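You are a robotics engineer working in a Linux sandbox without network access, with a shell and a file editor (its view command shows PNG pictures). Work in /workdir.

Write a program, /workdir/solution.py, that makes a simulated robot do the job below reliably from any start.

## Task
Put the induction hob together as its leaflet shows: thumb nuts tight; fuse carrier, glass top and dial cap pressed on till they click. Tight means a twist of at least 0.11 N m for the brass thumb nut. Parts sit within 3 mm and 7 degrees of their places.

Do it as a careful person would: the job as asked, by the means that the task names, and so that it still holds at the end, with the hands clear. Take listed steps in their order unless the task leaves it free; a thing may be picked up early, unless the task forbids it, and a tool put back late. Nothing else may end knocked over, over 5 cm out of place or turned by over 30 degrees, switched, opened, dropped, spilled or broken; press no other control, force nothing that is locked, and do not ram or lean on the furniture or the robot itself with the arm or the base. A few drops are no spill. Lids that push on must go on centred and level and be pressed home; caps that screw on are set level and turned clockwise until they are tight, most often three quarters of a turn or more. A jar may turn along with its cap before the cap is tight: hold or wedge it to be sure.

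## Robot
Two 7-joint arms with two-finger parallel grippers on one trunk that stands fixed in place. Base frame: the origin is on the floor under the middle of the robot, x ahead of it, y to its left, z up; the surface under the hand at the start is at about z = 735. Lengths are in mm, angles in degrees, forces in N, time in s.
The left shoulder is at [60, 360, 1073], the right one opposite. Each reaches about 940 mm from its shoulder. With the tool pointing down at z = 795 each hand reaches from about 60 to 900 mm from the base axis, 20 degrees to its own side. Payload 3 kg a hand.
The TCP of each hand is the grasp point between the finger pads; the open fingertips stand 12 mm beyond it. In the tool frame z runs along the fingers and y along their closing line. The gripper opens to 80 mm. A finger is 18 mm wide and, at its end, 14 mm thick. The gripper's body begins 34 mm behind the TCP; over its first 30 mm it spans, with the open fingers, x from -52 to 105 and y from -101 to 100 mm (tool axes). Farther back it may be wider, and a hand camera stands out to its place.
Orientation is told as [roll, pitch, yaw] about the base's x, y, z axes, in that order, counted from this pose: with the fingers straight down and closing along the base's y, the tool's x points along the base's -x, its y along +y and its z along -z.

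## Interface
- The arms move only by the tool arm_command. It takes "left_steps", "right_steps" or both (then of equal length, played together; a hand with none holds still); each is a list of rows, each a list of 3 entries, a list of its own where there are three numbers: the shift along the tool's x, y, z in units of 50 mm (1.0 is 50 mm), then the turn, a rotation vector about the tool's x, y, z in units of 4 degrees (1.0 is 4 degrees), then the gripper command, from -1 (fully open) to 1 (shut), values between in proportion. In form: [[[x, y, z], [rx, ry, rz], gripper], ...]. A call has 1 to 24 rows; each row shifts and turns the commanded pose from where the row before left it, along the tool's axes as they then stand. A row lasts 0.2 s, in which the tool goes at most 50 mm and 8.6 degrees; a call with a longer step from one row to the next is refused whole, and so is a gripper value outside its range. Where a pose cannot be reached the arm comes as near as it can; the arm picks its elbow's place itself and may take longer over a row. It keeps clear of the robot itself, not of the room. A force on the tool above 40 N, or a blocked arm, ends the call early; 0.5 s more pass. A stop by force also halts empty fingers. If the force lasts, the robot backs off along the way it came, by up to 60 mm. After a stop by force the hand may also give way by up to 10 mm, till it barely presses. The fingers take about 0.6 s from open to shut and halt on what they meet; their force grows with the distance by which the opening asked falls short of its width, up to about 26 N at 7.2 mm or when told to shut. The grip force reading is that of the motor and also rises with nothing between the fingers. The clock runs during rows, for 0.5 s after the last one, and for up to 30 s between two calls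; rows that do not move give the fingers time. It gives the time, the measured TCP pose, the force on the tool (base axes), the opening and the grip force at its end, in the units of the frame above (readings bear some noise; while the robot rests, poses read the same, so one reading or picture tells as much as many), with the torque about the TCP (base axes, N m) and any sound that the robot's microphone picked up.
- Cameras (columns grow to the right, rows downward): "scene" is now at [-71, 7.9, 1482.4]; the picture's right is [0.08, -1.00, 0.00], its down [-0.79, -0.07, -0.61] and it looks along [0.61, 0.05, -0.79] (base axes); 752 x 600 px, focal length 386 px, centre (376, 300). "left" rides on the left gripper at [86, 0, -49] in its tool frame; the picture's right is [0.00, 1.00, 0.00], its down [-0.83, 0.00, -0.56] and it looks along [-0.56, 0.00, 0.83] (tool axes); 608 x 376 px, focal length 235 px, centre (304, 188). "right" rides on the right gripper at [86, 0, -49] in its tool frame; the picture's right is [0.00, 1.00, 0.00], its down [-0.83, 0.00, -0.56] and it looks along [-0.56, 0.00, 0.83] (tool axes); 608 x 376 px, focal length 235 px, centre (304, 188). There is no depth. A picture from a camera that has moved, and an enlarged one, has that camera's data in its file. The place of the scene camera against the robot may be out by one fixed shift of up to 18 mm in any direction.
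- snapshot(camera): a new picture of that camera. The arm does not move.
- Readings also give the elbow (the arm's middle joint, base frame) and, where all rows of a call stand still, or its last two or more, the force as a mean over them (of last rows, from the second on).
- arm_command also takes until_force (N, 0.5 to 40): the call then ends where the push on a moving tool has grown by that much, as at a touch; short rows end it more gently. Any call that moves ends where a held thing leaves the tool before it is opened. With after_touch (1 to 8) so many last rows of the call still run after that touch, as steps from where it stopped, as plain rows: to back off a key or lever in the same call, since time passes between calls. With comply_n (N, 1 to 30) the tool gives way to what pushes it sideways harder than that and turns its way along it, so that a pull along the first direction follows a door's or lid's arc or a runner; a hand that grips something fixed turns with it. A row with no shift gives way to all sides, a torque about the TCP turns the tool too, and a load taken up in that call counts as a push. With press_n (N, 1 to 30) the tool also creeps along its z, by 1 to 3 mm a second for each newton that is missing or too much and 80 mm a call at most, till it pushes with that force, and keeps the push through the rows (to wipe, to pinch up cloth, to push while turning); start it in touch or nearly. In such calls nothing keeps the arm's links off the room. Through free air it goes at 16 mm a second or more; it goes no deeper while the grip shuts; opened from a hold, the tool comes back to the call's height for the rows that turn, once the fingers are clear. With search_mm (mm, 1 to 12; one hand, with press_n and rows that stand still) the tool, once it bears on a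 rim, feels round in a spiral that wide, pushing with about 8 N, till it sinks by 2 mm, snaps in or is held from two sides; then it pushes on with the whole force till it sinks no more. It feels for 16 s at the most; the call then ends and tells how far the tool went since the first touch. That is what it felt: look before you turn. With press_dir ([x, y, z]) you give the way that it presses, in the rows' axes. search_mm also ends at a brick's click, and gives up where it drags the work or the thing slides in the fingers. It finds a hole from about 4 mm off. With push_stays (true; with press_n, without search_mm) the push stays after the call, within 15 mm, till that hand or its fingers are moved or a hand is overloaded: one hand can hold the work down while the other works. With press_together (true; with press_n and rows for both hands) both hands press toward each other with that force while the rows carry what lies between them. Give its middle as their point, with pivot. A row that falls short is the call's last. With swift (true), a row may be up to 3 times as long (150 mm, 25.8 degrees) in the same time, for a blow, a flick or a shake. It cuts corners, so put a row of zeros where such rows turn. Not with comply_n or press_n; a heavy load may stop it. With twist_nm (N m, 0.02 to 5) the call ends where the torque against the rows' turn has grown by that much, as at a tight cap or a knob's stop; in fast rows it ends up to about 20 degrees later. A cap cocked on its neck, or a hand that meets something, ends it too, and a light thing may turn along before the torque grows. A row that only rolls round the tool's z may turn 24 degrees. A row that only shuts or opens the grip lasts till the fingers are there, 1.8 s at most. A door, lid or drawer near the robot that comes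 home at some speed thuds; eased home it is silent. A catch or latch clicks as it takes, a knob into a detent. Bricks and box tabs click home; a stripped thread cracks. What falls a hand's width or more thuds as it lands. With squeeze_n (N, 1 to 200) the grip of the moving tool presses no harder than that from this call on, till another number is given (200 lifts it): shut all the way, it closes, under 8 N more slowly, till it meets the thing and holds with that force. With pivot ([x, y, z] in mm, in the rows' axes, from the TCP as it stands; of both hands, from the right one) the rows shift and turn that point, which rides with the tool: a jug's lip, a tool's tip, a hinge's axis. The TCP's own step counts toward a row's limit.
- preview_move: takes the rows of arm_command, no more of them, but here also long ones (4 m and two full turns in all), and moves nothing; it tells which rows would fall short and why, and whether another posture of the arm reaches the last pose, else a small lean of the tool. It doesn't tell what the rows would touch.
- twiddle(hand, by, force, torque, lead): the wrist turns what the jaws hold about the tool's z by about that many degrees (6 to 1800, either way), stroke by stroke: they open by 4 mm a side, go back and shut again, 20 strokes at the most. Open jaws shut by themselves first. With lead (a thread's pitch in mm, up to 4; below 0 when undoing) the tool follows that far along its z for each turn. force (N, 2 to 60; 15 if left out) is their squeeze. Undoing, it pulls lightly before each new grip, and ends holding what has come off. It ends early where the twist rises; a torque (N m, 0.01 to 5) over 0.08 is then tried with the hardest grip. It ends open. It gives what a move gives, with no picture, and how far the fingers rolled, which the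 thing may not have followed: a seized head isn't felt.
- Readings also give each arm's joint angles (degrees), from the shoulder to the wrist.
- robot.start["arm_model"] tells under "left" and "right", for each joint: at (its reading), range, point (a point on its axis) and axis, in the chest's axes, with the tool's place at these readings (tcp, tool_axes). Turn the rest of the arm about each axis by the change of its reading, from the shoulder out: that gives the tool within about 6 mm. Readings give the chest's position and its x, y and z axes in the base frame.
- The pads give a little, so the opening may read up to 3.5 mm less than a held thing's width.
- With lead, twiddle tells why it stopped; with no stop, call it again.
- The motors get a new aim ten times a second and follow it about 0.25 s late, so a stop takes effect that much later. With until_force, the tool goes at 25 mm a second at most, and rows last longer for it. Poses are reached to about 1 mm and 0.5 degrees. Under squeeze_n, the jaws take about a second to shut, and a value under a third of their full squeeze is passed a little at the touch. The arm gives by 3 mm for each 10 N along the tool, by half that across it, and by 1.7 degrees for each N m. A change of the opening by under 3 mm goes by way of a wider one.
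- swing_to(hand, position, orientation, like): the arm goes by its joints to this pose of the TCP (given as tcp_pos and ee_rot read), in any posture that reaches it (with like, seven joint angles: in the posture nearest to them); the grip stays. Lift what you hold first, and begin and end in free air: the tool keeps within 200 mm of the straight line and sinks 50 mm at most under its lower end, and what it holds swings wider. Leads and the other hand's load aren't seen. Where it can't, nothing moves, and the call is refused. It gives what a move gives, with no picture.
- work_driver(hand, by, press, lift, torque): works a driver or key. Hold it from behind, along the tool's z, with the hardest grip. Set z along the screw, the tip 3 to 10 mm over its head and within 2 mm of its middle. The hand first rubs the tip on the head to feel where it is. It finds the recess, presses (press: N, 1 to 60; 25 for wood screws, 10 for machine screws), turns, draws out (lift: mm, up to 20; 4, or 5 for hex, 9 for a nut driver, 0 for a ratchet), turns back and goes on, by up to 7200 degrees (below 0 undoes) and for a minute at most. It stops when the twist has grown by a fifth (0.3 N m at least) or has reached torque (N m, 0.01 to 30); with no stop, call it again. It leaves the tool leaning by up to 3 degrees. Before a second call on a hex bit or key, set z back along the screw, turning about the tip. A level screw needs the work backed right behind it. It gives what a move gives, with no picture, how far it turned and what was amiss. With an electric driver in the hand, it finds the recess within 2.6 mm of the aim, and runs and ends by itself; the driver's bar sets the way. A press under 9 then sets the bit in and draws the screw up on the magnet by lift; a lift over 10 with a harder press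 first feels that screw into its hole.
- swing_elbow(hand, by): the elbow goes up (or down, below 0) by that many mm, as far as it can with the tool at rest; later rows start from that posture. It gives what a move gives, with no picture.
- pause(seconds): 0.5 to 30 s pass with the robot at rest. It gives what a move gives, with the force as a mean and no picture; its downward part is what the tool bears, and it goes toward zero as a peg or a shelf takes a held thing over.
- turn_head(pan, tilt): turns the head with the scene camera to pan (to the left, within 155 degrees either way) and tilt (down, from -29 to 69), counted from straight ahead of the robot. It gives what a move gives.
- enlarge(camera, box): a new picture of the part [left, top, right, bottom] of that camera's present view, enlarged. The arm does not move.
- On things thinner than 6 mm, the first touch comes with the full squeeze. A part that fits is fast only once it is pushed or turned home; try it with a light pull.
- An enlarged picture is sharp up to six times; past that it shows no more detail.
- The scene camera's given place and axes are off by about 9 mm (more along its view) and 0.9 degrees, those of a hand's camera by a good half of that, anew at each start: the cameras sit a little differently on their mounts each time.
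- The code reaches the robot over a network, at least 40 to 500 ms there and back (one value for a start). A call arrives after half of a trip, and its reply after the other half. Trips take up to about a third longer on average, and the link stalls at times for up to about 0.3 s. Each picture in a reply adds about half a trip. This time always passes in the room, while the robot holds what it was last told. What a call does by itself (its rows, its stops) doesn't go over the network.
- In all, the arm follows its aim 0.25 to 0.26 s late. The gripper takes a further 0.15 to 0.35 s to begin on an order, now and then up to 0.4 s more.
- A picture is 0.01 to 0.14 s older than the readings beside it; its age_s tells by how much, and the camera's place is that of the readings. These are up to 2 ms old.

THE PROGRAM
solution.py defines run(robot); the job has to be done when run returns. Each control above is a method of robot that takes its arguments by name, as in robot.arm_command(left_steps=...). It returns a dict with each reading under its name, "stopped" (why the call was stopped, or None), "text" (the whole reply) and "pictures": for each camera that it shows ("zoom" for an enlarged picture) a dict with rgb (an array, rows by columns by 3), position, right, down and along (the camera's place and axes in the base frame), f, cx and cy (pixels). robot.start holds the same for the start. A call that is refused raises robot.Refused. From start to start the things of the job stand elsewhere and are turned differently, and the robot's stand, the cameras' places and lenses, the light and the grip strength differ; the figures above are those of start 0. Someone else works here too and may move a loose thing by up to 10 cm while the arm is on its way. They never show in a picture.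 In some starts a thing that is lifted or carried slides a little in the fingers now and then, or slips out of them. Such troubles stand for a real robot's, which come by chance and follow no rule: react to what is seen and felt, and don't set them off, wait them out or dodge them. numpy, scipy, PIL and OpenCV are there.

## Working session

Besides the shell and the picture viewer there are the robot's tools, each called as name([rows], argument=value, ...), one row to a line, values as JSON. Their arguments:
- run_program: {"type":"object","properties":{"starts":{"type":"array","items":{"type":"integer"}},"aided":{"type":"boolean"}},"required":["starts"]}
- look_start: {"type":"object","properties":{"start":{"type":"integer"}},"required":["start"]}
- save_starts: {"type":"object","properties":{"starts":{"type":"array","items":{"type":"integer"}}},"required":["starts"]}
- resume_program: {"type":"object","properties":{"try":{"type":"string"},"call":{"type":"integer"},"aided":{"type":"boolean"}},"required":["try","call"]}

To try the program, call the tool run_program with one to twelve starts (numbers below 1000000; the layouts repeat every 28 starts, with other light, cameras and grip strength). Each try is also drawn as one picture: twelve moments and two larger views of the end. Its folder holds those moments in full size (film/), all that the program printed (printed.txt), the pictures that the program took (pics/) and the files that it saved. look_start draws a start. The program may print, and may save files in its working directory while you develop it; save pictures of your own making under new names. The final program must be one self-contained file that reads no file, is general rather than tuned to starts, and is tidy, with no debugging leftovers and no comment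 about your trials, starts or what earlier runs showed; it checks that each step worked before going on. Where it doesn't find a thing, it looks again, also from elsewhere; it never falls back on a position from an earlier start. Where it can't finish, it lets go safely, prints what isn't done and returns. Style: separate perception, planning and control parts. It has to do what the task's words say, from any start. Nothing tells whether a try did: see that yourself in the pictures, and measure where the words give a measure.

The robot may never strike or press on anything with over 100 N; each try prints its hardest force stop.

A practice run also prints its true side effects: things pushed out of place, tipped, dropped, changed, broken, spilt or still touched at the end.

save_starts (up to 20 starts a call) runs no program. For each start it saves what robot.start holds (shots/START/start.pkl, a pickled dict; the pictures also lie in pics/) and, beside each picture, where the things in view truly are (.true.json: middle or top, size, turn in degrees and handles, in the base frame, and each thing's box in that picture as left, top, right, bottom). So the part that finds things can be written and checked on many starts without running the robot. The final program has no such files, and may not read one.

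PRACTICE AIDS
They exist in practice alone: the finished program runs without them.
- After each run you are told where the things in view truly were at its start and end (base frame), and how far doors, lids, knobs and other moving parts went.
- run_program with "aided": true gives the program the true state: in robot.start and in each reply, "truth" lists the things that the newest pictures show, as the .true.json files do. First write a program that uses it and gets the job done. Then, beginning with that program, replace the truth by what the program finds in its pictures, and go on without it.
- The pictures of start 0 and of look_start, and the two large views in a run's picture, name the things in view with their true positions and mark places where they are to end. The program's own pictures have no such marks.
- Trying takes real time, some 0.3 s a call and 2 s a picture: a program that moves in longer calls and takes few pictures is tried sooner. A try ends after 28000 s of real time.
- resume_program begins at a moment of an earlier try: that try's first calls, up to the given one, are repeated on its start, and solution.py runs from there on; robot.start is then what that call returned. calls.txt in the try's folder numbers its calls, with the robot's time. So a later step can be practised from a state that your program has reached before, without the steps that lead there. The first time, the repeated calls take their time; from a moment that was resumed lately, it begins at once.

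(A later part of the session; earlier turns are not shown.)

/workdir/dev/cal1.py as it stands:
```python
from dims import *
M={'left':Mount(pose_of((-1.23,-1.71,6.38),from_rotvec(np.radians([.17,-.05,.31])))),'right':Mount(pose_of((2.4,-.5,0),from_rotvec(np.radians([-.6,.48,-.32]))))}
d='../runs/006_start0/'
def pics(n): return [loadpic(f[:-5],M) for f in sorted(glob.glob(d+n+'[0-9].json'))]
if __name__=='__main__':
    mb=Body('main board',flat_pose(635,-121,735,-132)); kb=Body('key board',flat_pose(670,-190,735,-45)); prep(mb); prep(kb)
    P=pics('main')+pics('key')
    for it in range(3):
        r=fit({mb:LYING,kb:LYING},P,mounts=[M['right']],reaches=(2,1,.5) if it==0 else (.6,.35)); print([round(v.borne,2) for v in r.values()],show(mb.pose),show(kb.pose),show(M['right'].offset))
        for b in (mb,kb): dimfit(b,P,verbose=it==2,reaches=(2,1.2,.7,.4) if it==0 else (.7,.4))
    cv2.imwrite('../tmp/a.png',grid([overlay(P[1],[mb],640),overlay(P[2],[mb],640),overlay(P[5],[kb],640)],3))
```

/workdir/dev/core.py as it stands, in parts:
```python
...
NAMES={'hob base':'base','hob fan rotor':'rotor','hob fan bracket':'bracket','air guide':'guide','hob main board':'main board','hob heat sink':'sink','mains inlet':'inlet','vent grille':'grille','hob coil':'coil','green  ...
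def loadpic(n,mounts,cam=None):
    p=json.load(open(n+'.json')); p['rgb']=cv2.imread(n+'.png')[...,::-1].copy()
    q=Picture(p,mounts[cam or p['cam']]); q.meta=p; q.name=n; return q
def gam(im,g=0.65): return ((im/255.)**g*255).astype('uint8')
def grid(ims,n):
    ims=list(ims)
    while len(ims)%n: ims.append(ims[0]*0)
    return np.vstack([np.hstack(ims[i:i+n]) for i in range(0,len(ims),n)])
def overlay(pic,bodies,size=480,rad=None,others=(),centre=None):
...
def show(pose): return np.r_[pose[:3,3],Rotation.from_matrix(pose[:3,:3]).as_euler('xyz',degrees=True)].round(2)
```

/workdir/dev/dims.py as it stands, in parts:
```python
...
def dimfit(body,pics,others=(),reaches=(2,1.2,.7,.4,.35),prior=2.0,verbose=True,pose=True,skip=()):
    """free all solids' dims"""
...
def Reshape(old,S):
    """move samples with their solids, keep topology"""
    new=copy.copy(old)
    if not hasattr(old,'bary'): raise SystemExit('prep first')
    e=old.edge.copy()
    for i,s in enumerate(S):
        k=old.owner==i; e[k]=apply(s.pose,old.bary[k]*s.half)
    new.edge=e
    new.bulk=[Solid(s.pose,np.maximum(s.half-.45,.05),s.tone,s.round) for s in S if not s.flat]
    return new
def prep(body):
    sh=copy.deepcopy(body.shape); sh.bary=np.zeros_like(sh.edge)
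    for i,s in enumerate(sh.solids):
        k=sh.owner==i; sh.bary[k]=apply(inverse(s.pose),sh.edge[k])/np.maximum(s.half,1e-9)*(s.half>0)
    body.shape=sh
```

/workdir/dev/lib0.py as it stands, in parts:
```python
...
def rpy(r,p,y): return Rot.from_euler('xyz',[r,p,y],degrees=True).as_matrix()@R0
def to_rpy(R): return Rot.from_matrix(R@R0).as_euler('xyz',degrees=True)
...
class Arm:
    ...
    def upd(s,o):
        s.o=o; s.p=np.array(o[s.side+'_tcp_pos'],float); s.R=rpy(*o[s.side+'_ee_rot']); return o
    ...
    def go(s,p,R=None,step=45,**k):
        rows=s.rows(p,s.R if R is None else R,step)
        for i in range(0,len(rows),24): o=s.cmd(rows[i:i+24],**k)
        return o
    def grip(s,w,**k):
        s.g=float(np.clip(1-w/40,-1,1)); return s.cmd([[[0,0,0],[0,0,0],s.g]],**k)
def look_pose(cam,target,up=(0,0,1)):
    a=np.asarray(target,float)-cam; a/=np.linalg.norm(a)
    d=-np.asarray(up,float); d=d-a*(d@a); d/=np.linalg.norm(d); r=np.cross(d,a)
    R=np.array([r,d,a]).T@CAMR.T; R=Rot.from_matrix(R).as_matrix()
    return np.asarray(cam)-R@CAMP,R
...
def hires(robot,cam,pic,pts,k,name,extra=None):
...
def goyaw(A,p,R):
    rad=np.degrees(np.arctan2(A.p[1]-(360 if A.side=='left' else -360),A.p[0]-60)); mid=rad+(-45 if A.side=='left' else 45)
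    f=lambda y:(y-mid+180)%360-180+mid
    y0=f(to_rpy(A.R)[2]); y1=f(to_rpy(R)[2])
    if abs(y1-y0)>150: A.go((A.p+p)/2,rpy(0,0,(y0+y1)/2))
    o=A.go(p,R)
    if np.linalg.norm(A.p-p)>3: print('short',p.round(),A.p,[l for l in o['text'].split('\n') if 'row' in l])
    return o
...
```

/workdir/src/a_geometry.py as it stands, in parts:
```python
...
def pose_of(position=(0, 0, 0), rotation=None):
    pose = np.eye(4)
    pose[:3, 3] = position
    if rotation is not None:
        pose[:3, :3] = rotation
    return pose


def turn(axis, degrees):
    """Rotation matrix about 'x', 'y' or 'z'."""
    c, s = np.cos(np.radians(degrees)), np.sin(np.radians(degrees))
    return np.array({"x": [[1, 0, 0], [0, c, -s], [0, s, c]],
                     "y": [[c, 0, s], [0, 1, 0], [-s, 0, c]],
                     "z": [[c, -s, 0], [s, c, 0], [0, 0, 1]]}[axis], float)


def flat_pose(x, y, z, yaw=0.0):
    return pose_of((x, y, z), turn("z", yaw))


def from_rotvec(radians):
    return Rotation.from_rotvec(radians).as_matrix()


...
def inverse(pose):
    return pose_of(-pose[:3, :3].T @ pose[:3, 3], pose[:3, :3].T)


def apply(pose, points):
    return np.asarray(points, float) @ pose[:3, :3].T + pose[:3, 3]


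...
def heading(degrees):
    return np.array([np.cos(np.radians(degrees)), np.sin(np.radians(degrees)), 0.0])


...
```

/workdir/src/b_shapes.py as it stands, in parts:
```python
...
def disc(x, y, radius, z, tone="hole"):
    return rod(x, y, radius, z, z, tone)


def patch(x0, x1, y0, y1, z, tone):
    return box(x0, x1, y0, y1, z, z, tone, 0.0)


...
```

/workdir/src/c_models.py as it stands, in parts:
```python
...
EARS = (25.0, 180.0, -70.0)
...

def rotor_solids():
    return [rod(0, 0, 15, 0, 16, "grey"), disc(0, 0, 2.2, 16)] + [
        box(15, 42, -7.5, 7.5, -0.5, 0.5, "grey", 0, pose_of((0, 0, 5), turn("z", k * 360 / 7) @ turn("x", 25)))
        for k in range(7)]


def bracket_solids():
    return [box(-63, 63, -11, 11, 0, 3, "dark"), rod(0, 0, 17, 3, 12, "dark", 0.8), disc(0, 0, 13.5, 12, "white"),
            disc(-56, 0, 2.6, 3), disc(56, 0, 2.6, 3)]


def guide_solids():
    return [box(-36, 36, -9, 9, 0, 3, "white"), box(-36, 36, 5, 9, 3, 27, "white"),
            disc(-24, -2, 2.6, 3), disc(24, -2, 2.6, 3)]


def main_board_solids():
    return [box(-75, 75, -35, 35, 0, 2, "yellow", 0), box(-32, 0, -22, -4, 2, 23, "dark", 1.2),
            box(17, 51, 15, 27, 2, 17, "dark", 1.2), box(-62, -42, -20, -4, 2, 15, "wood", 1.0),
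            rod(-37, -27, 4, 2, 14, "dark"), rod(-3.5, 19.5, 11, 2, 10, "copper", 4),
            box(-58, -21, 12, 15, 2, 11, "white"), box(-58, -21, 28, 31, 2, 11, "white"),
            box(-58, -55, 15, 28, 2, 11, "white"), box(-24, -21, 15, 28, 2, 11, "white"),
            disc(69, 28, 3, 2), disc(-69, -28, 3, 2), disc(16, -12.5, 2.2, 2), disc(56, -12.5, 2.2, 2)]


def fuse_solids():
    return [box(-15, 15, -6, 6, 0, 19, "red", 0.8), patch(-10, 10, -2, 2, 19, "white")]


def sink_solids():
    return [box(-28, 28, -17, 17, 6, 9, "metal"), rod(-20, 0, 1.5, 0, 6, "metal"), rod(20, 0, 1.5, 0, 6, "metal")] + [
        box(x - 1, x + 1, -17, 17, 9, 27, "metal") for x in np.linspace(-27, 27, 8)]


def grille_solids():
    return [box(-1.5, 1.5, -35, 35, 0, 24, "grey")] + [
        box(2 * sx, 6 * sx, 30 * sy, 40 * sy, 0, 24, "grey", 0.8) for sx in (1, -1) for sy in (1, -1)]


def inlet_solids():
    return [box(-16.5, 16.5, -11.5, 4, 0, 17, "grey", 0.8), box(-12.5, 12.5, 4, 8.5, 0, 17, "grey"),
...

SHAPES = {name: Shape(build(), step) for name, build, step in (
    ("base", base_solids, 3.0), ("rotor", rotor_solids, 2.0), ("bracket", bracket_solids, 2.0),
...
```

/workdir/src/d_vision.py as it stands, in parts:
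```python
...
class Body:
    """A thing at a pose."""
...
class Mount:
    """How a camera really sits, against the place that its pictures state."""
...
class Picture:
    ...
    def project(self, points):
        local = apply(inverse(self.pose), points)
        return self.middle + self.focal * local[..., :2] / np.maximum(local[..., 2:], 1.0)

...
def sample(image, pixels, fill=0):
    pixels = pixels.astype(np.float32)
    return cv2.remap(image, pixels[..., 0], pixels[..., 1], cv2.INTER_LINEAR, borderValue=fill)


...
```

View /workdir/tmp/a.png

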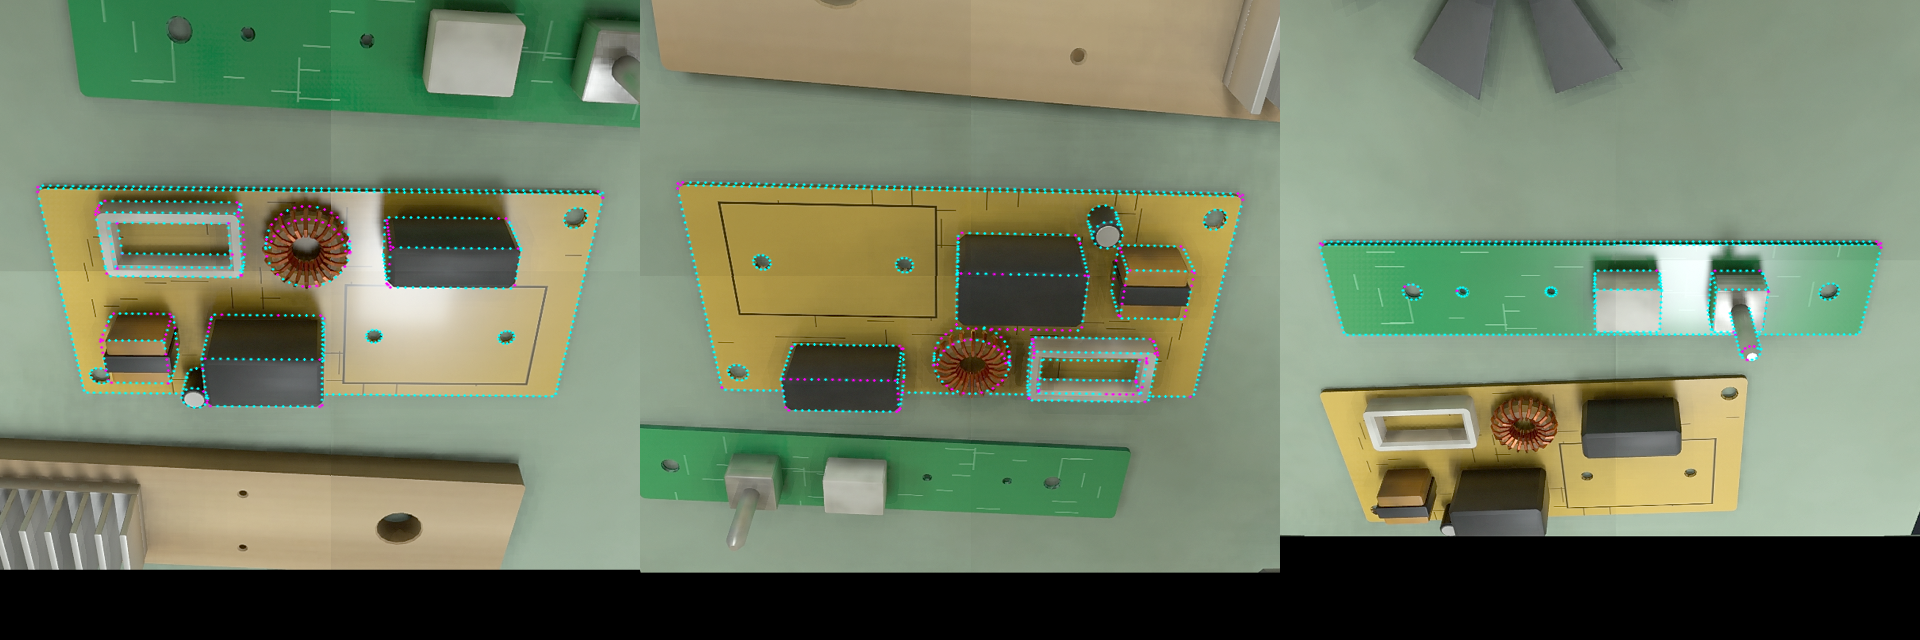

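```bash
cd /workdir/dev; cat > cal2.py <<'E'
from cal1 import *
M['right'].offset=pose_of((2.88,-1.29,.61),from_rotvec(np.radians([-.71,.4,-.28])))
L=dict(sink=('sink',634,1,739,-136),disp=('display',724,55,735,133),air=('guide',765,15,735,-132),vent=('grille',800,-57,735,-177),fuse=('fuse',837,-155,735,79),rot=('rotor',759,-249,735,5),
 brk=('bracket',587,443,735,-133),nut=('nut',430,322,735,0),cap=('cap',322,223,735,0),inl=('inlet',238,104,735,27),coil=('coil',845,197,735,-134),glass=('glass',458,93,763,-138))
ims=[]
for n in (sys.argv[1:] or L):
    k,x,y,z,yaw=L[n]; P=pics(n); best=None
    for dy in {'air':(0,180),'inl':(0,180),'rot':range(0,51,7)}.get(n,(0,)):
        b=Body(k,flat_pose(x+.5,y,z+.4,yaw+dy)@pose_of((2,9,0) if n=='coil' else (0,0,0))); s=fit({b:LYING},P,reaches=(3,2,1,.5))[b].borne
        if best is None or s>best[0]: best=(s,b,dy)
    s,b,dy=best; prep(b); print(k,dy,round(s,2),end=' ')
    dimfit(b,P,verbose=False); print(round(fit({b:LYING},P,reaches=(.5,))[b].borne,2),show(b.pose),end=' ');dimfit(b,P,reaches=(.6,.4))
    ims.append(overlay(P[1 if n in('vent','rot','inl','disp') else 0],[b],480))
cv2.imwrite('../tmp/a.png',grid(ims,4))
E
python3 cal2.py
```

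```text
sink 0 0.93 0.94 [ 633.84    0.72  739.68   -0.04   -0.04 -136.12] 0b -28.0 28.2 -17.1 16.9 4.9 10.9 | 1o ? ? ? ? ? | 2o ? ? ? ? ? | 3b -28.2 -25.8 -17.1 16.8 ? 26.7 | 4b -20.5 -18.2 -17.1 16.9 ? 26.9 | 5b -12.7 -10.4 -17.1 17.0 ? 26.9 | 6b -5.0 -2.6 -17.1 17.0 ? 26.9 | 7b 2.6 4.9 -17.2 17.0 ? 26.9 | 8b 10.3 12.7 -17.0 16.9 ? 26.9 | 9b 18.1 20.4 -16.9 17.1 ? 27.0 | 10b 25.8 28.1 -16.9 17.1 ? 27.0 | 
display 0 0.91 0.91 [723.76  55.19 735.17   0.02  -0.01 133.04] 0b -9.8 9.7 -18.7 18.8 5.5 18.1 | 1b -9.6 9.6 -18.4 18.5 18.0 | 2o ? ? ? ? ? | 3o ? ? ? ? ? | 
guide 0 0.95 0.95 [ 765.83   15.41  735.32    0.03   -0.02 -132.41] 0b -35.9 35.7 -9.1 9.3 0.3 3.2 | 1b -35.7 36.4 5.1 8.9 2.7 27.0 | 2o ? -2.0 2.5 ? | 3o 24.3 -2.0 2.5 ? | 
grille 0 0.91 0.93 [ 800.7   -57.06  735.45    0.02    0.03 -176.9 ] 0b -1.8 2.1 -34.5 34.7 0.3 24.1 | 1b 1.9 6.1 30.0 40.0 1.1 23.9 | 2b 1.8 5.8 -40.1 -30.0 0.2 23.6 | 3b -5.9 -1.3 30.0 39.8 ? 24.0 | 4b -5.9 -1.8 -39.9 -29.9 ? 24.0 | 
fuse 0 0.98 0.99 [ 836.99 -154.74  735.45   -0.01   -0.01   78.71] 0b -15.0 14.9 -5.9 6.0 0.6 18.9 | 1b -10.1 9.9 -2.0 2.1 19.2 | 
rotor 7 0.66 0.69 [ 758.94 -249.2   735.44    0.     -0.02    6.3 ] 0o -0.0 -0.1 15.0 ? 15.9 | 1o 0.0 -0.2 2.3 15.9 | 2b 14.8 41.9 -5.9 10.0 ? 5.3 | 3b ? 41.7 -6.0 10.0 3.7 5.2 | 4b ? 41.8 -6.7 10.1 4.1 4.9 | 5b 14.7 41.9 -6.7 9.9 4.3 5.0 | 6b 15.0 41.9 -6.0 10.1 4.4 5.1 | 7b 15.2 42.0 -5.7 9.8 4.6 5.0 | 8b 14.9 42.0 -5.8 10.0 ? 5.3 | 
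bracket 0 0.78 0.92 [ 587.48  442.51  735.22   -0.     -0.01 -133.22] 0b -63.2 63.1 -10.1 10.1 -0.1 3.6 | 1o -0.1 -0.1 17.1 -0.3 11.5 | 2o 0.0 -0.1 13.0 12.2 | 3o -55.9 -0.2 2.4 3.8 | 4o 56.2 0.0 2.4 3.8 | 
nut 0 0.99 0.99 [430.85 322.37 735.49   0.    -0.     8.18] 0o 0.0 0.0 9.0 0.1 12.0 | 1o -0.0 -0.0 2.3 12.1 | 
cap 0 0.92 0.98 [323.23 223.11 735.04   0.01  -0.01  -7.99] 0o -0.0 -0.1 16.2 0.1 15.0 | 1o 0.0 -0.1 14.5 16.3 | 
inlet 0 0.58 0.86 [238.16 104.14 736.66  -0.01   0.01  26.86] 0b -16.7 16.7 -11.5 4.7 0.0 18.9 | 1b -12.7 12.9 4.7 8.5 ? 19.2 | 2b -16.1 16.6 8.0 11.5 -0.1 18.8 | 3b -7.3 -6.9 -8.2 -3.2 ? 20.6 | 4b 6.8 7.2 -8.1 -3.2 18.9 20.6 | 
coil 0 0.7 0.85 [ 850.25  188.41  735.38    0.02    0.16 -134.48] 0o -0.0 0.0 74.8 -1.0 8.2 | 1o -0.2 -0.0 72.6 8.0 | 2o -0.2 -0.0 17.0 ? 17.2 | 3o ? ? ? ? | 4b ? 101.3 -8.3 8.3 ? 4.2 | 5o 83.6 38.8 2.1 4.0 | 6b ? 101.2 -8.0 7.9 ? 4.0 | 7o -92.1 -0.1 2.4 ? | 8b ? 100.9 -8.2 8.0 0.4 4.2 | 9o ? ? ? ? | 10b 16.8 ? -6.5 6.3 7.9 8.3 | 11b 16.5 ? -5.3 6.4 7.6 8.0 | 12b ? 75.0 -6.2 6.4 ? 7.7 | 13b 16.7 ? -5.9 4.7 8.0 8.4 | 14b 16.4 70.4 -6.6 5.2 ? ? | 15b 16.6 69.8 -6.4 6.3 ? ? | 
glass 0 0.88 0.94 [ 458.22   93.39  764.26   -0.01   -0.07 -138.16] 0b -156.4 156.3 -118.1 118.1 ? 31.2 | 1b ? ? ? ? ? | 2o ? ? ? ? | 3b ? ? ? ? ? | 
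```

View /workdir/tmp/a.png

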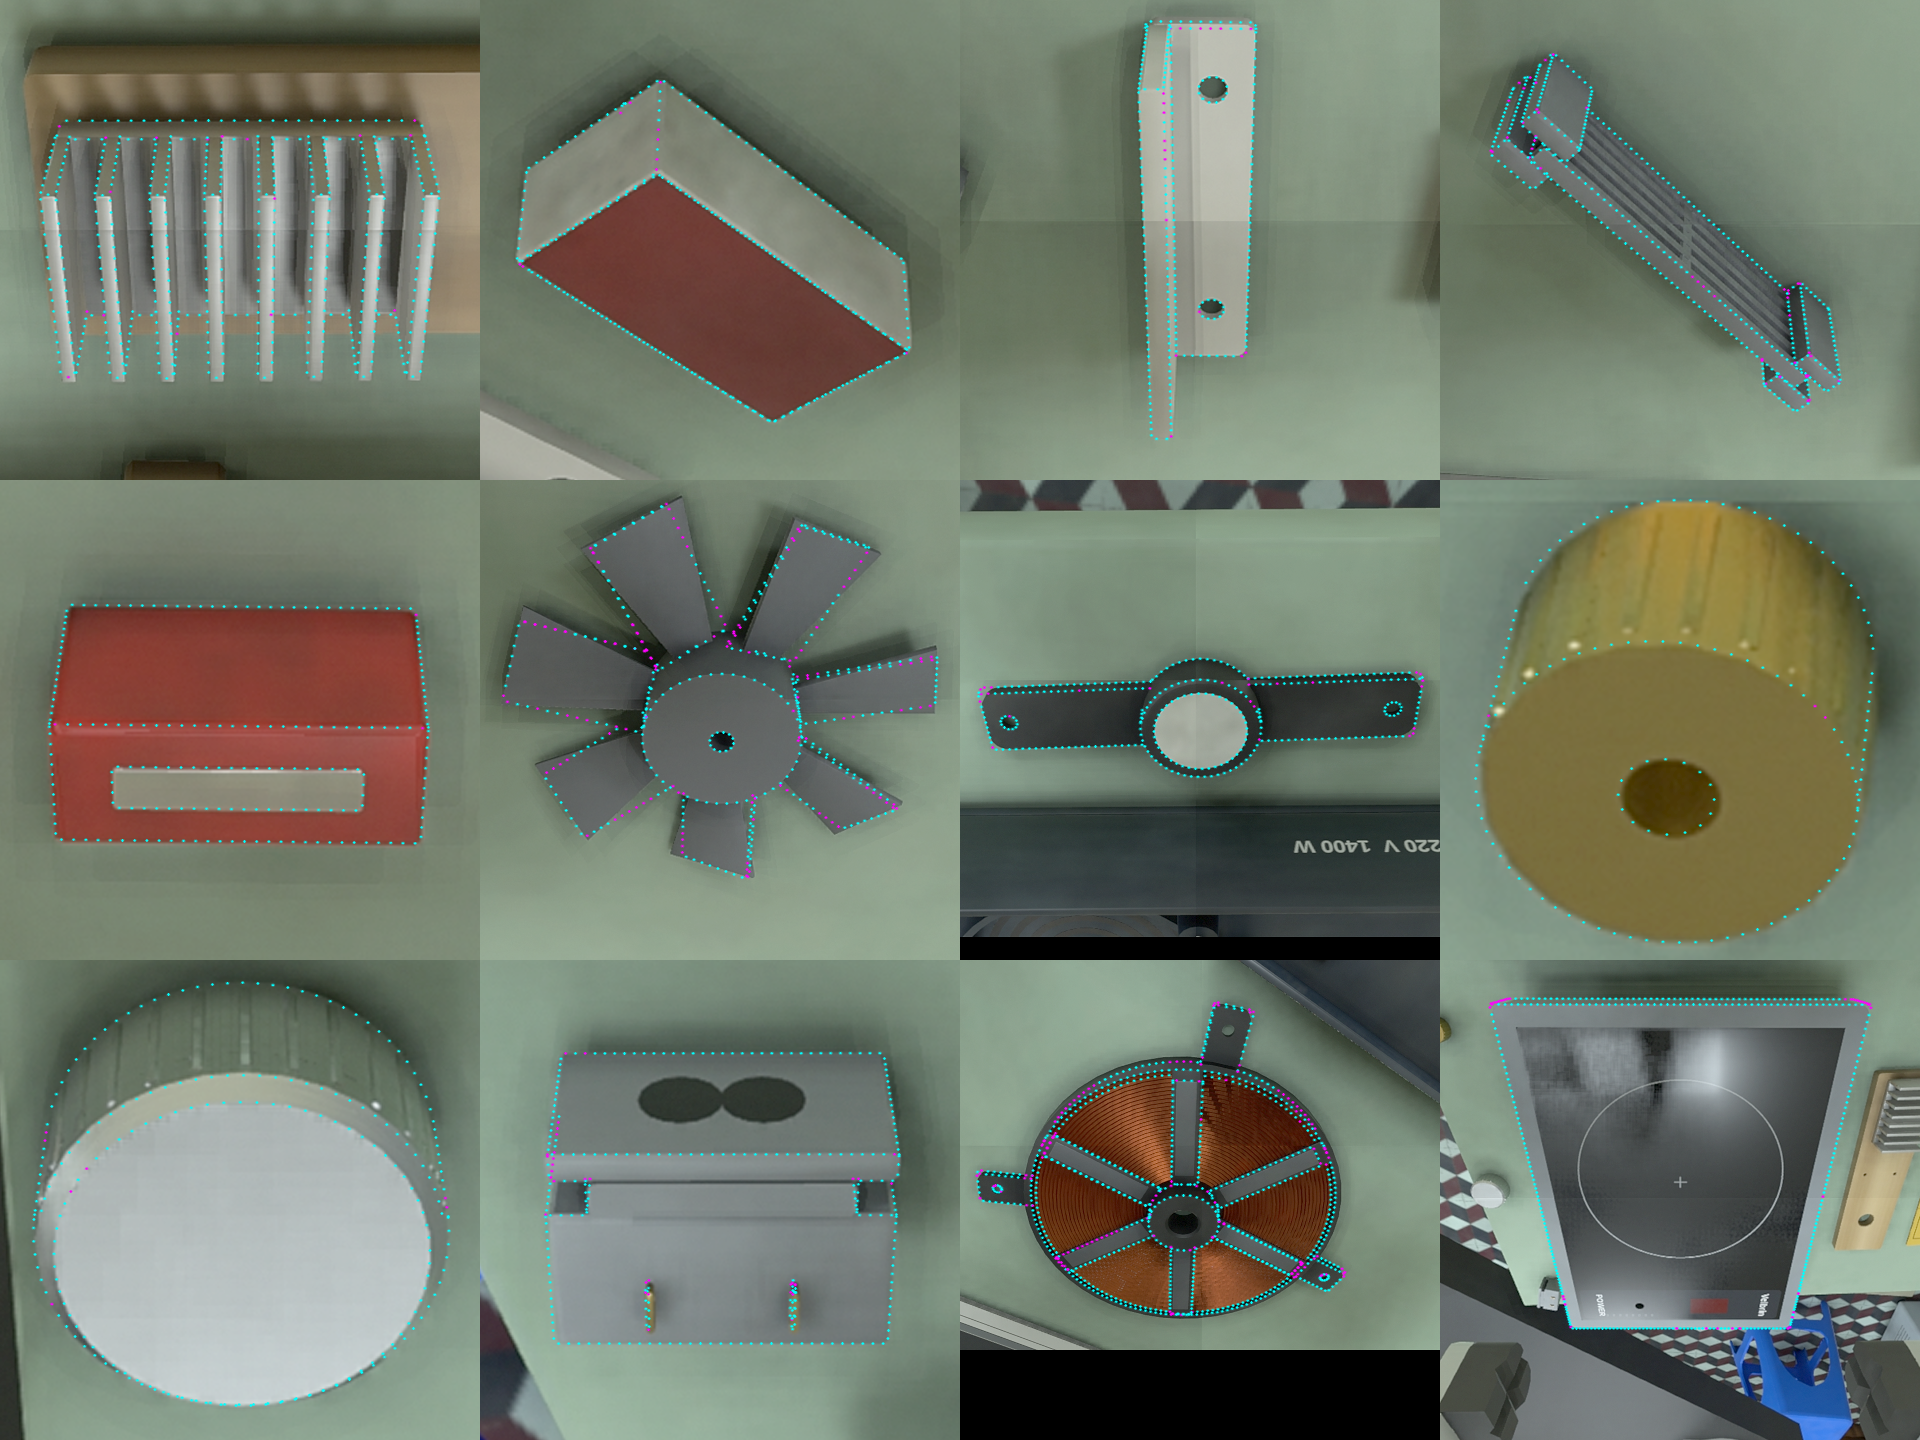

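```bash
cd /workdir; python3 - <<'E'
s=open('src/c_models.py').read()
a=s.index('def rotor_solids'); b=s.index('SHAPES =')
s=s[:a]+'''def rotor_solids():
    solids = [rod(0, 0, 15, 0, 16, "grey"), disc(0, 0, 2.3, 16)]
    for k, side in itertools.product(range(7), (1, -1)):
        frame = pose_of((0, 0, 5), turn("z", k * 360 / 7) @ turn("x", 25) @ turn("z", 11 * side))
        solids.append(box(14, 42.5, -8 * side, 2 * side, -0.5, 0.5, "grey", 0, frame))
    return solids


def bracket_solids():
    return [box(-63, 63, -10, 10, 0, 4, "dark"), rod(0, 0, 17, 0, 12, "dark", 1.2), disc(0, 0, 13, 12.2, "white"),
            disc(-56, 0, 2.5, 4), disc(56, 0, 2.5, 4)]


def guide_solids():
    return [box(-36, 36, -9, 9, 0, 3, "white"), box(-36, 36, 5, 9, 3, 27, "white"),
            disc(-24, -2, 2.5, 3), disc(24, -2, 2.5, 3)]


def main_board_solids():
    return [box(-75, 75, -35, 35, 0, 2, "yellow", 0), box(-32.5, 1, -22.5, -5, 2, 23.2, "dark", 1.2),
            box(17.2, 51, 15.7, 28.2, 2, 19.5, "dark", 1.2), box(-61.7, -43.5, -20, -4, 2, 16, "wood", 1.0),
            rod(-38, -28, 4, 2, 13, "dark"), rod(-3.6, 19.6, 11.5, 2, 9.2, "copper", 4),
            box(-58.5, -21.5, 12.4, 15.5, 2, 9, "white"), box(-58.5, -21.5, 28.5, 31.6, 2, 9, "white"),
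            box(-58.5, -55.5, 15.5, 28.5, 2, 9, "white"), box(-24.5, -21.5, 15.5, 28.5, 2, 9, "white"),
            disc(69, 28, 3.1, 2), disc(-69, -28, 3.1, 2), disc(16, -12, 2.4, 2), disc(56, -12, 2.4, 2)]


def fuse_solids():
    return [box(-15, 15, -6, 6, 0, 19, "red", 0.8), patch(-10, 10, -2, 2, 19.2, "white")]


def sink_solids():
    solids = [box(-28, 28, -17, 17, 6, 11, "metal"), rod(-20, 0, 1.8, 0, 6, "metal"), rod(20, 0, 1.8, 0, 6, "metal")]
    return solids + [box(x - 1.15, x + 1.15, -17, 17, 11, 27, "metal") for x in np.linspace(-26.9, 26.9, 8)]


def grille_solids():
    return [box(-1.9, 1.9, -34.6, 34.6, 0, 24, "grey")] + [
        box(1.9 * sx, 6 * sx, 30 * sy, 40 * sy, 0, 24, "grey", 0.8) for sx in (1, -1) for sy in (1, -1)]


def inlet_solids():
    return [box(-16.6, 16.6, -11.5, 4.5, 0, 20, "grey", 0.8), box(-12.7, 12.7, 4.5, 8.3, 0, 20, "grey"),
            box(-16.6, 16.6, 8.3, 11.5, 0, 20, "grey", 0.8),
            box(-7.4, -6.6, -8.2, -3.2, 20, 22, "brass", 0), box(6.6, 7.4, -8.2, -3.2, 20, 22, "brass", 0)]


def coil_solids():
    solids = [rod(0, 0, 78, 0, 8, "dark", 0.5), disc(0, 0, 74.8, 8, "copper"),
              rod(0, 0, 17, 8, 17, "dark"), disc(0, 0, 7.5, 17)]
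    for angle in EARS:
        solids += [box(76, 101, -8, 8, 0, 4, "dark", frame=flat_pose(0, 0, 0, angle)),
                   disc(*92 * heading(angle)[:2], 2.4, 4)]
    return solids + [box(17, 75, -6.3, 6.3, 8, 8.5, "dark", 0, flat_pose(0, 0, 0, 60 * k)) for k in range(6)]


def sensor_solids():
    return [rod(0, 0, 11, 9, 17, "white", 0.6), rod(0, 0, 6, 0, 9, "white"), disc(0, 0, 7, 17, "metal")]


def nut_solids():
    return [rod(0, 0, 9, 0, 12, "brass"), disc(0, 0, 2.3, 12)]


def key_board_solids():
    return [box(-17, 17, -85, 85, 0, 2, "green", 0), box(-8, 8, -18, 2, 2, 13, "white", 0.8),
            box(-8, 8, -50, -34, 2, 13, "metal"), rod(0, -42, 3, 13, 34.5, "metal", 1.5),
            disc(0, 60, 3, 2), disc(0, -72, 3, 2), disc(0, 44, 1.7, 2), disc(0, 16, 1.7, 2)]


def display_solids():
    return [box(-9.8, 9.8, -18.8, 18.8, 5.8, 18, "white", 0.3), patch(-9.5, 9.5, -18.5, 18.5, 18, "red"),
            rod(0, -14, 1.2, 0, 5.8, "metal"), rod(0, 14, 1.2, 0, 5.8, "metal")]


def glass_solids():
    return [box(-156, 156, -118, 118, 0, 31, "grey", 1.0), patch(-142, 142, -104, 104, 31, "glass"),
            disc(121, -42, 5, 31), patch(110, 132, 11, 49, 31, "glass"), disc(-28, 0, 82, 31, "glass")]


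def cap_solids():
    return [rod(0, 0, 16.2, 0, 14.6, "metal", 0.3), rod(0, 0, 14.5, 14.6, 16.2, "metal")]


def rack_solids():
    return [box(-85, 85, -23, 23, 0, 10, "wood", 0.6)]


'''+s[b:]
open('src/c_models.py','w').write(s)
s=open('dev/dims.py').read().replace("np.maximum(s.half-.45,.05)","np.maximum(s.half-.9,.05)")
open('dev/dims.py','w').write(s)
s=open('dev/cal2.py').read().replace("glass=('glass',458,93,763,-138))","glass=('glass',458,93,763,-138),gsidr=('rack',589,-43,735,-136))").replace("P=pics(n);","P=pics(n)+(pics('main')+pics('sink')+pics('glass') if n=='gsidr' else []);").replace("grid(ims,4)","grid(ims,len(ims))")
open('dev/cal2.py','w').write(s)
E
cd dev; python3 cal2.py inl coil glass gsidr rot | cut -c1-520; cd ..; cat > dev/t1.py <<'E'
def run(robot):
    L=Arm(robot,'left'); Rr=Arm(robot,'right')
    def F(A): 
        o=robot.pause(seconds=1.5); A.upd(o); return o[A.side+'_force'],o[A.side+'_wrist_torque']
    L.go([520,130,1020],rpy(0,0,0))
    p,R=look_pose(np.array([520,-200,1040.]),[520,130,1075],up=(-1,0,0))
    Rr.go([560,-300,1040]); Rr.go(p,R); print(Rr.p,p)
    for i,y in enumerate((0,-90,90)):
        goyaw(L,np.array([520,130,1020.]),rpy(0,0,y))
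        o=robot.snapshot(camera='right'); hires(robot,'right',o['pictures']['right'],np.array([[520+a,130,1075+b] for a in(-130,130) for b in (-90,130)]),4,f'hand{i}',dict(tcp=o['left_tcp_pos'],rot=o['left_ee_rot']))
    Rr.go([560,-300,1040],rpy(0,0,0))
    B=np.eye(4); B[:3,:3]=Rot.from_euler('z',-135.06,degrees=True).as_matrix(); B[:3,3]=[689.8,343,735.5]
    w=lambda *q:(B@np.r_[q,1])[:3]
    goyaw(L,w(-28,0,160),rpy(0,0,-45))
    for g in (80,40,18,0):
        L.grip(g); o=robot.snapshot(camera='left'); q=o['pictures']['left']; print(g,o['left_gripper_width'],o['left_grasp_force'],np.round(o['left_tcp_pos']-(q['position']+43.6*q['down']+88.8*q['along']),2))
        z=robot.enlarge(camera='left',box=[152,188,456,376])['pictures']['zoom']; cv2.imwrite(f'fing{g}.png',z['rgb'][...,::-1])
        json.dump({**{a:(b.tolist() if hasattr(b,'tolist') else b) for a,b in z.items() if a!='rgb'},'cam':'left','width':o['left_gripper_width']},open(f'fing{g}.json','w'))
    L.grip(30); L.go(w(55.4,38.9,100)); L.go(w(55.4,38.9,34),step=15,until_force=8); print('free',F(L))
    o=L.grip(0); print(o['left_gripper_width'],o['left_grasp_force'],F(L))
    for h in (3,10,25):
        o=L.go(w(55.4,38.9,34+h),step=5); print(h,o['stopped'],L.p,to_rpy(L.R).round(1),F(L))
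    o=robot.snapshot(camera='scene'); robot.enlarge(camera='scene',box=[200,160,380,304])
    o=L.go(w(55.4,38.9,33),step=5,until_force=8); print(o['text'])
    L.grip(30); L.go(w(55.4,38.9,200))
E
cat dev/lib0.py dev/t1.py > solution.py
```

```text
inlet 0 0.86 0.86 [238.26 104.13 735.6   -0.03   0.03  26.97] 0b -16.8 16.6 -11.5 4.7 1.1 20.0 | 1b -12.8 12.8 4.8 8.6 ? 20.3 | 2b -16.3 16.5 8.0 11.5 1.0 19.9 | 3b -7.4 -7.0 -8.2 -3.3 19.9 21.5 | 4b 6.8 7.2 -8.0 -3.3 20.0 21.5 | 
coil 0 0.93 0.94 [ 850.33  188.4   735.33   -0.03    0.08 -134.42] 0o -0.0 0.0 78.0 0.4 8.3 | 1o -0.0 -0.0 74.8 8.2 | 2o -0.1 -0.1 17.0 ? 17.3 | 3o ? ? ? ? | 4b ? 101.1 -8.3 8.0 ? 4.5 | 5o 83.5 39.0 2.4 4.2 | 6b ? 101.1 -8.1 7.9 ? 4.2 | 7o -92.0 -0.1 2.4 ? | 8b ? 101.0 -8.3 7.9 0.3 4.1 | 9o 31.3 -86.4 2.5 4.1 | 10b 16.8 74.6 -6.5 6.2 7.8 8.2 | 11b 16.6 78.0 -6.4 6.2 7.7 8.1 | 12b ? 78.5 -6.5 6.3 ? 7.6 | 13b 16.7 ? -6.0 6.7 7.9 8.3 | 14b 16.5 ? -6.6 6.1 ? 7.4 | 15b 16.7 74.5 -6.4 6.5 7.4 7.8 | 
glass 0 0.89 0.97 [ 458.2    93.42  764.37   -0.01   -0.05 -138.17] 0b -156.4 156.3 -118.1 118.1 ? 31.1 | 1b -143.0 142.9 -104.9 104.9 30.1 | 2o 121.1 -42.1 4.7 30.5 | 3b 110.0 131.9 10.3 48.7 30.4 | 4o -27.8 0.0 82.6 30.8 | 
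rack 0 0.52 0.6 [ 591.    -43.74  735.53   -0.04   -0.09 -135.91] 0b -85.1 ? -21.5 23.4 0.6 10.8 | 
rotor 42 0.81 0.85 [ 758.9  -249.2   735.4    -0.04    0.01   56.79] 0o -0.1 -0.1 15.0 -0.1 15.9 | 1o -0.1 -0.2 2.3 15.9 | 2b ? 43.3 ? 3.3 3.1 3.5 | 3b ? 41.8 0.5 ? ? 5.6 | 4b ? 43.0 ? 3.8 3.4 3.8 | 5b ? 42.2 0.4 ? ? 5.4 | 6b ? 42.9 ? 3.3 3.5 3.9 | 7b ? 41.8 0.3 ? ? 5.3 | 8b ? 43.2 ? 3.4 3.6 4.0 | 9b ? 41.9 0.7 ? ? 5.5 | 10b ? 42.8 ? 3.4 3.9 4.3 | 11b ? 42.0 0.6 ? ? 5.5 | 12b ? 42.9 ? 3.3 ? 4.0 | 13b ? 41.9 0.5 ? ? 5.1 | 14b ? 43.2 ? 3.4 3.6 4.0 | 15b ? 41.8 0.5 ? ? 6.0 | 
```

run_program(starts=[0])

```text
start 0: the program crashed; ended at 9 s after 5 calls; force stops 0; side effects: none; picture: runs/007_start0/film.png
truly, at the start (base frame, mm): hob base middle [689.0, 343.0, 761.0], turned -135.0 degrees; hob fan rotor middle [759.0, -249.0, 743.0], turned 5.0 degrees; hob fan bracket middle [587.0, 443.0, 741.0], turned -133.0 degrees; air guide middle [765.0, 15.0, 748.0], turned -132.0 degrees; hob main board middle [635.0, -121.0, 746.0], turned -132.0 degrees; hob heat sink middle [634.0, 1.0, 753.0], turned -136.0 degrees; mains inlet middle [238.0, 104.0, 745.0], turned 27.0 degrees; vent grille middle [800.0, -57.0, 747.0], turned -177.0 degrees; hob coil middle [845.0, 197.0, 744.0], turned -134.0 degrees; green key board middle [670.0, -190.0, 752.0], turned -45.0 degrees; display module middle [724.0, 55.0, 744.0], turned 133.0 degrees; red fuse carrier middle [837.0, -155.0, 744.0], turned 79.0 degrees; brass thumb nut middle [430.0, 322.0, 741.0], turned -18.0 degrees; brass thumb nut middle [455.0, 365.0, 741.0], turned 101.0 degrees; hob glass top middle [458.0, 93.0, 778.0], turned -138.0 degrees; hob dial cap middle [322.0, 223.0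, 743.0], turned -46.0 degrees
truly, at the end (base frame, mm): hob base middle [689.0, 343.0, 761.0], turned -135.0 degrees; hob fan rotor middle [759.0, -249.0, 743.0], turned 5.0 degrees; hob fan bracket middle [587.0, 443.0, 741.0], turned -133.0 degrees; air guide middle [765.0, 15.0, 748.0], turned -132.0 degrees; hob main board middle [635.0, -121.0, 746.0], turned -132.0 degrees; hob heat sink middle [634.0, 1.0, 753.0], turned -136.0 degrees; mains inlet middle [238.0, 104.0, 745.0], turned 27.0 degrees; vent grille middle [800.0, -57.0, 747.0], turned -177.0 degrees; hob coil middle [845.0, 197.0, 744.0], turned -134.0 degrees; green key board middle [670.0, -190.0, 752.0], turned -45.0 degrees; display module middle [724.0, 55.0, 744.0], turned 133.0 degrees; red fuse carrier middle [837.0, -155.0, 744.0], turned 79.0 degrees; brass thumb nut middle [430.0, 322.0, 741.0], turned -18.0 degrees; brass thumb nut middle [455.0, 365.0, 741.0], turned 101.0 degrees; hob glass top middle [458.0, 93.0, 778.0], turned -138.0 degrees; hob dial cap middle [322.0, 223.0, 743.0], turned -46.0 degrees
[ 564.  -112.4 1048.4] [ 563.58894763 -111.63055073 1049.37251735]
Traceback (most recent call last):
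  File "solution.py", line 78, in run
    o=robot.snapshot(camera='right'); hires(robot,'right',o['pictures']['right'],np.array([[520+a,130,1075+b] for a in(-130,130) for b in (-90,130)]),4,f'hand{i}',dict(tcp=o['left_tcp_pos'],rot=o['left_ee_rot']))
                                                                                                                                                                            ~^^^^^^^^^^^^^^^^
KeyError: 'left_tcp_pos'
```

```bash
cd /workdir; sed -i "s/dict(tcp=o\['left_tcp_pos'\],rot=o\['left_ee_rot'\])/dict(tcp=L.o['left_tcp_pos'],rot=L.o['left_ee_rot'])/; s/L.grip(g); o=robot.snapshot(camera='left'); q=o\['pictures'\]\['left'\];/o=L.grip(g); q=robot.snapshot(camera='left')['pictures']['left'];/" dev/t1.py; cat dev/lib0.py dev/t1.py > solution.py
```

```text
(no output)
```

run_program(starts=[0])

```text
start 0: the program ran to its end; ended at 60 s after 59 calls; force stops 0; side effects: none; picture: runs/008_start0/film.png
truly, at the start (base frame, mm): hob base middle [689.0, 343.0, 761.0], turned -135.0 degrees; hob fan rotor middle [759.0, -249.0, 743.0], turned 5.0 degrees; hob fan bracket middle [587.0, 443.0, 741.0], turned -133.0 degrees; air guide middle [765.0, 15.0, 748.0], turned -132.0 degrees; hob main board middle [635.0, -121.0, 746.0], turned -132.0 degrees; hob heat sink middle [634.0, 1.0, 753.0], turned -136.0 degrees; mains inlet middle [238.0, 104.0, 745.0], turned 27.0 degrees; vent grille middle [800.0, -57.0, 747.0], turned -177.0 degrees; hob coil middle [845.0, 197.0, 744.0], turned -134.0 degrees; green key board middle [670.0, -190.0, 752.0], turned -45.0 degrees; display module middle [724.0, 55.0, 744.0], turned 133.0 degrees; red fuse carrier middle [837.0, -155.0, 744.0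], turned 79.0 degrees; brass thumb nut middle [430.0, 322.0, 741.0], turned -18.0 degrees; brass thumb nut middle [455.0, 365.0, 741.0], turned 101.0 degrees; hob glass top middle [458.0, 93.0, 778.0], turned -138.0 degrees; hob dial cap middle [322.0, 223.0, 743.0], turned -46.0 degrees
truly, at the end (base frame, mm): hob base middle [690.0, 343.0, 761.0], turned -135.0 degrees; hob fan rotor middle [759.0, -249.0, 743.0], turned 5.0 degrees; hob fan bracket middle [587.0, 443.0, 741.0], turned -133.0 degrees; air guide middle [765.0, 15.0, 748.0], turned -132.0 degrees; hob main board middle [635.0, -121.0, 746.0], turned -132.0 degrees; hob heat sink middle [634.0, 1.0, 753.0], turned -136.0 degrees; mains inlet middle [238.0, 104.0, 745.0], turned 27.0 degrees; vent grille middle [800.0, -57.0, 747.0], turned -177.0 degrees; hob coil middle [845.0, 197.0, 744.0], turned -134.0 degrees; green key board middle [670.0, -190.0, 752.0], turned -45.0 degrees; display module middle [724.0, 55.0, 744.0], turned 133.0 degrees; red fuse carrier middle [837.0, -155.0, 744.0], turned 79.0 degrees; brass thumb nut middle [496.0, 242.0, 741.0], turned -133.0 degrees; brass thumb nut middle [430.0, 322.0, 741.0], turned -18.0 degrees; brass thumb nut middle [455.0, 365.0, 741.0], turned 101.0 degrees; hob glass top middle [458.0, 93.0, 778.0], turned -138.0 degrees
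[ 564.8 -111.6 1049.3] [ 563.58894763 -111.63055073 1049.37251735]
80 80.0 0.1 [-0.9   0.27 -0.42]
40 40.0 0.0 [-0.89  0.27 -0.41]
18 18.3 0.1 [-0.9   0.27 -0.41]
0 0.0 20.5 [-0.89  0.27 -0.41]
free ([0.3, 0.4, 0.5], [-0.01, -0.01, 0.02])
12.8 25.8 ([0.9, 0.7, 0.1], [-0.04, -0.02, -0.03])
3 None [677.5 276.1 771.5] [  0.1  -0.3 -44.9] ([0.5, 0.7, -4.3], [-0.05, 0.01, 0.02])
10 None [678.5 276.6 780.2] [  0.1  -0.3 -44.8] ([0.2, -0.6, -3.9], [-0.07, 0.01, 0.09])
25 None [678.  275.9 795.6] [  0.   -0.3 -44.9] ([-1.1, 0.0, -3.3], [-0.05, 0.02, 0.06])
clock: 57.2
left_tcp_pos: [677.5, 276.1, 769.2]
left_ee_rot: [0.1, -0.1, -45.1]
left_force: [0.5, -1.8, -1.4]
left_wrist_torque: [0.06, 0.01, -0.07]
left_gripper_width: 12.8
left_grasp_force: 26.1
left_joint angles: [-7.3, 41.3, 14.9, 108.5, -18.6, 32.3, -25.3]
left_elbow: [327.4, 371.2, 1259.7]
right_tcp_pos: [560.4, -300.6, 1039.9]
right_ee_rot: [-0.1, 0.2, 0.3]
right_force: [-0.4, 0.1, 0.0]
right_wrist_torque: [0.0, -0.01, 0.0]
right_gripper_width: 80.0
right_grasp_force: 0.3
right_joint angles: [8.3, -5.3, -1.4, 129.6, -0.2, 55.9, 6.7]
right_elbow: [110.8, -356.6, 1396.7]
left joints allow a turn about the tool's z of: [210.0, -190.0]
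chest position: [0.1, -0.1, 1073.0]
chest axes: [[1.0, 0.0, -0.0001], [0.0, 1.0, 0.0], [0.0001, 0.0, 1.0]]
head pan, tilt: [4.8, 52.5]
```

```bash
cd /workdir/dev; cat > hand.py <<'E'
from core import *
from lib0 import rpy
M={'left':Mount(pose_of((-1.23,-1.71,6.38),from_rotvec(np.radians([.17,-.05,.31])))),'right':Mount(pose_of((2.88,-1.29,.61),from_rotvec(np.radians([-.71,.4,-.28]))))}
d='../runs/008_start0/'
def planeview(p,T,ax,off,rng,k=3.2):
    a,z=np.meshgrid(np.arange(rng[0],rng[1],1/k),np.arange(rng[2],rng[3],1/k)); X=np.zeros(a.shape+(3,)); X[...,ax]=a; X[...,2]=z; X[...,1-ax]=off
    im=gam(sample(p.rgb[...,::-1].copy(),p.project(apply(T,X))),.8).copy()
    for v in range(int(np.ceil(rng[0]/20))*20,rng[1],20):
        x=int((v-rng[0])*k); cv2.line(im,(x,0),(x,9999),(0,200,255),1) if v%40==0 else cv2.line(im,(x,0),(x,12),(0,200,255),1); cv2.putText(im,str(v),(x+2,24),0,.4,(0,0,255))
    for v in range(int(np.ceil(rng[2]/20))*20,rng[3],20):
        y=int((v-rng[2])*k); cv2.line(im,(0,y),(9999,y),(0,200,255),1) if v%40==0 else 0; cv2.putText(im,str(v),(2,y-2),0,.4,(0,0,255))
    return im
o=[]
for i,ax,rng in((0,0,(-70,130,-150,25)),(1,1,(-125,125,-150,25))):
    p=loadpic(d+f'hand{i}',M); T=pose_of(p.meta['tcp'],rpy(*p.meta['rot'])); print(apply(inverse(T),p.eye)); o.append(planeview(p,T,ax,0,rng))
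z=cv2.imread(sorted(glob.glob(d+'pics/*zoom.png'))[-1]); z=gam(cv2.resize(z,None,fx=o[0].shape[0]/600,fy=o[0].shape[0]/600))[:,100:600]
cv2.imwrite('../tmp/a.png',np.hstack(o+[z]))
E
python3 hand.py
```

```text
[  -0.12 -328.29  -23.33]
[-328.24    0.98  -24.41]
```

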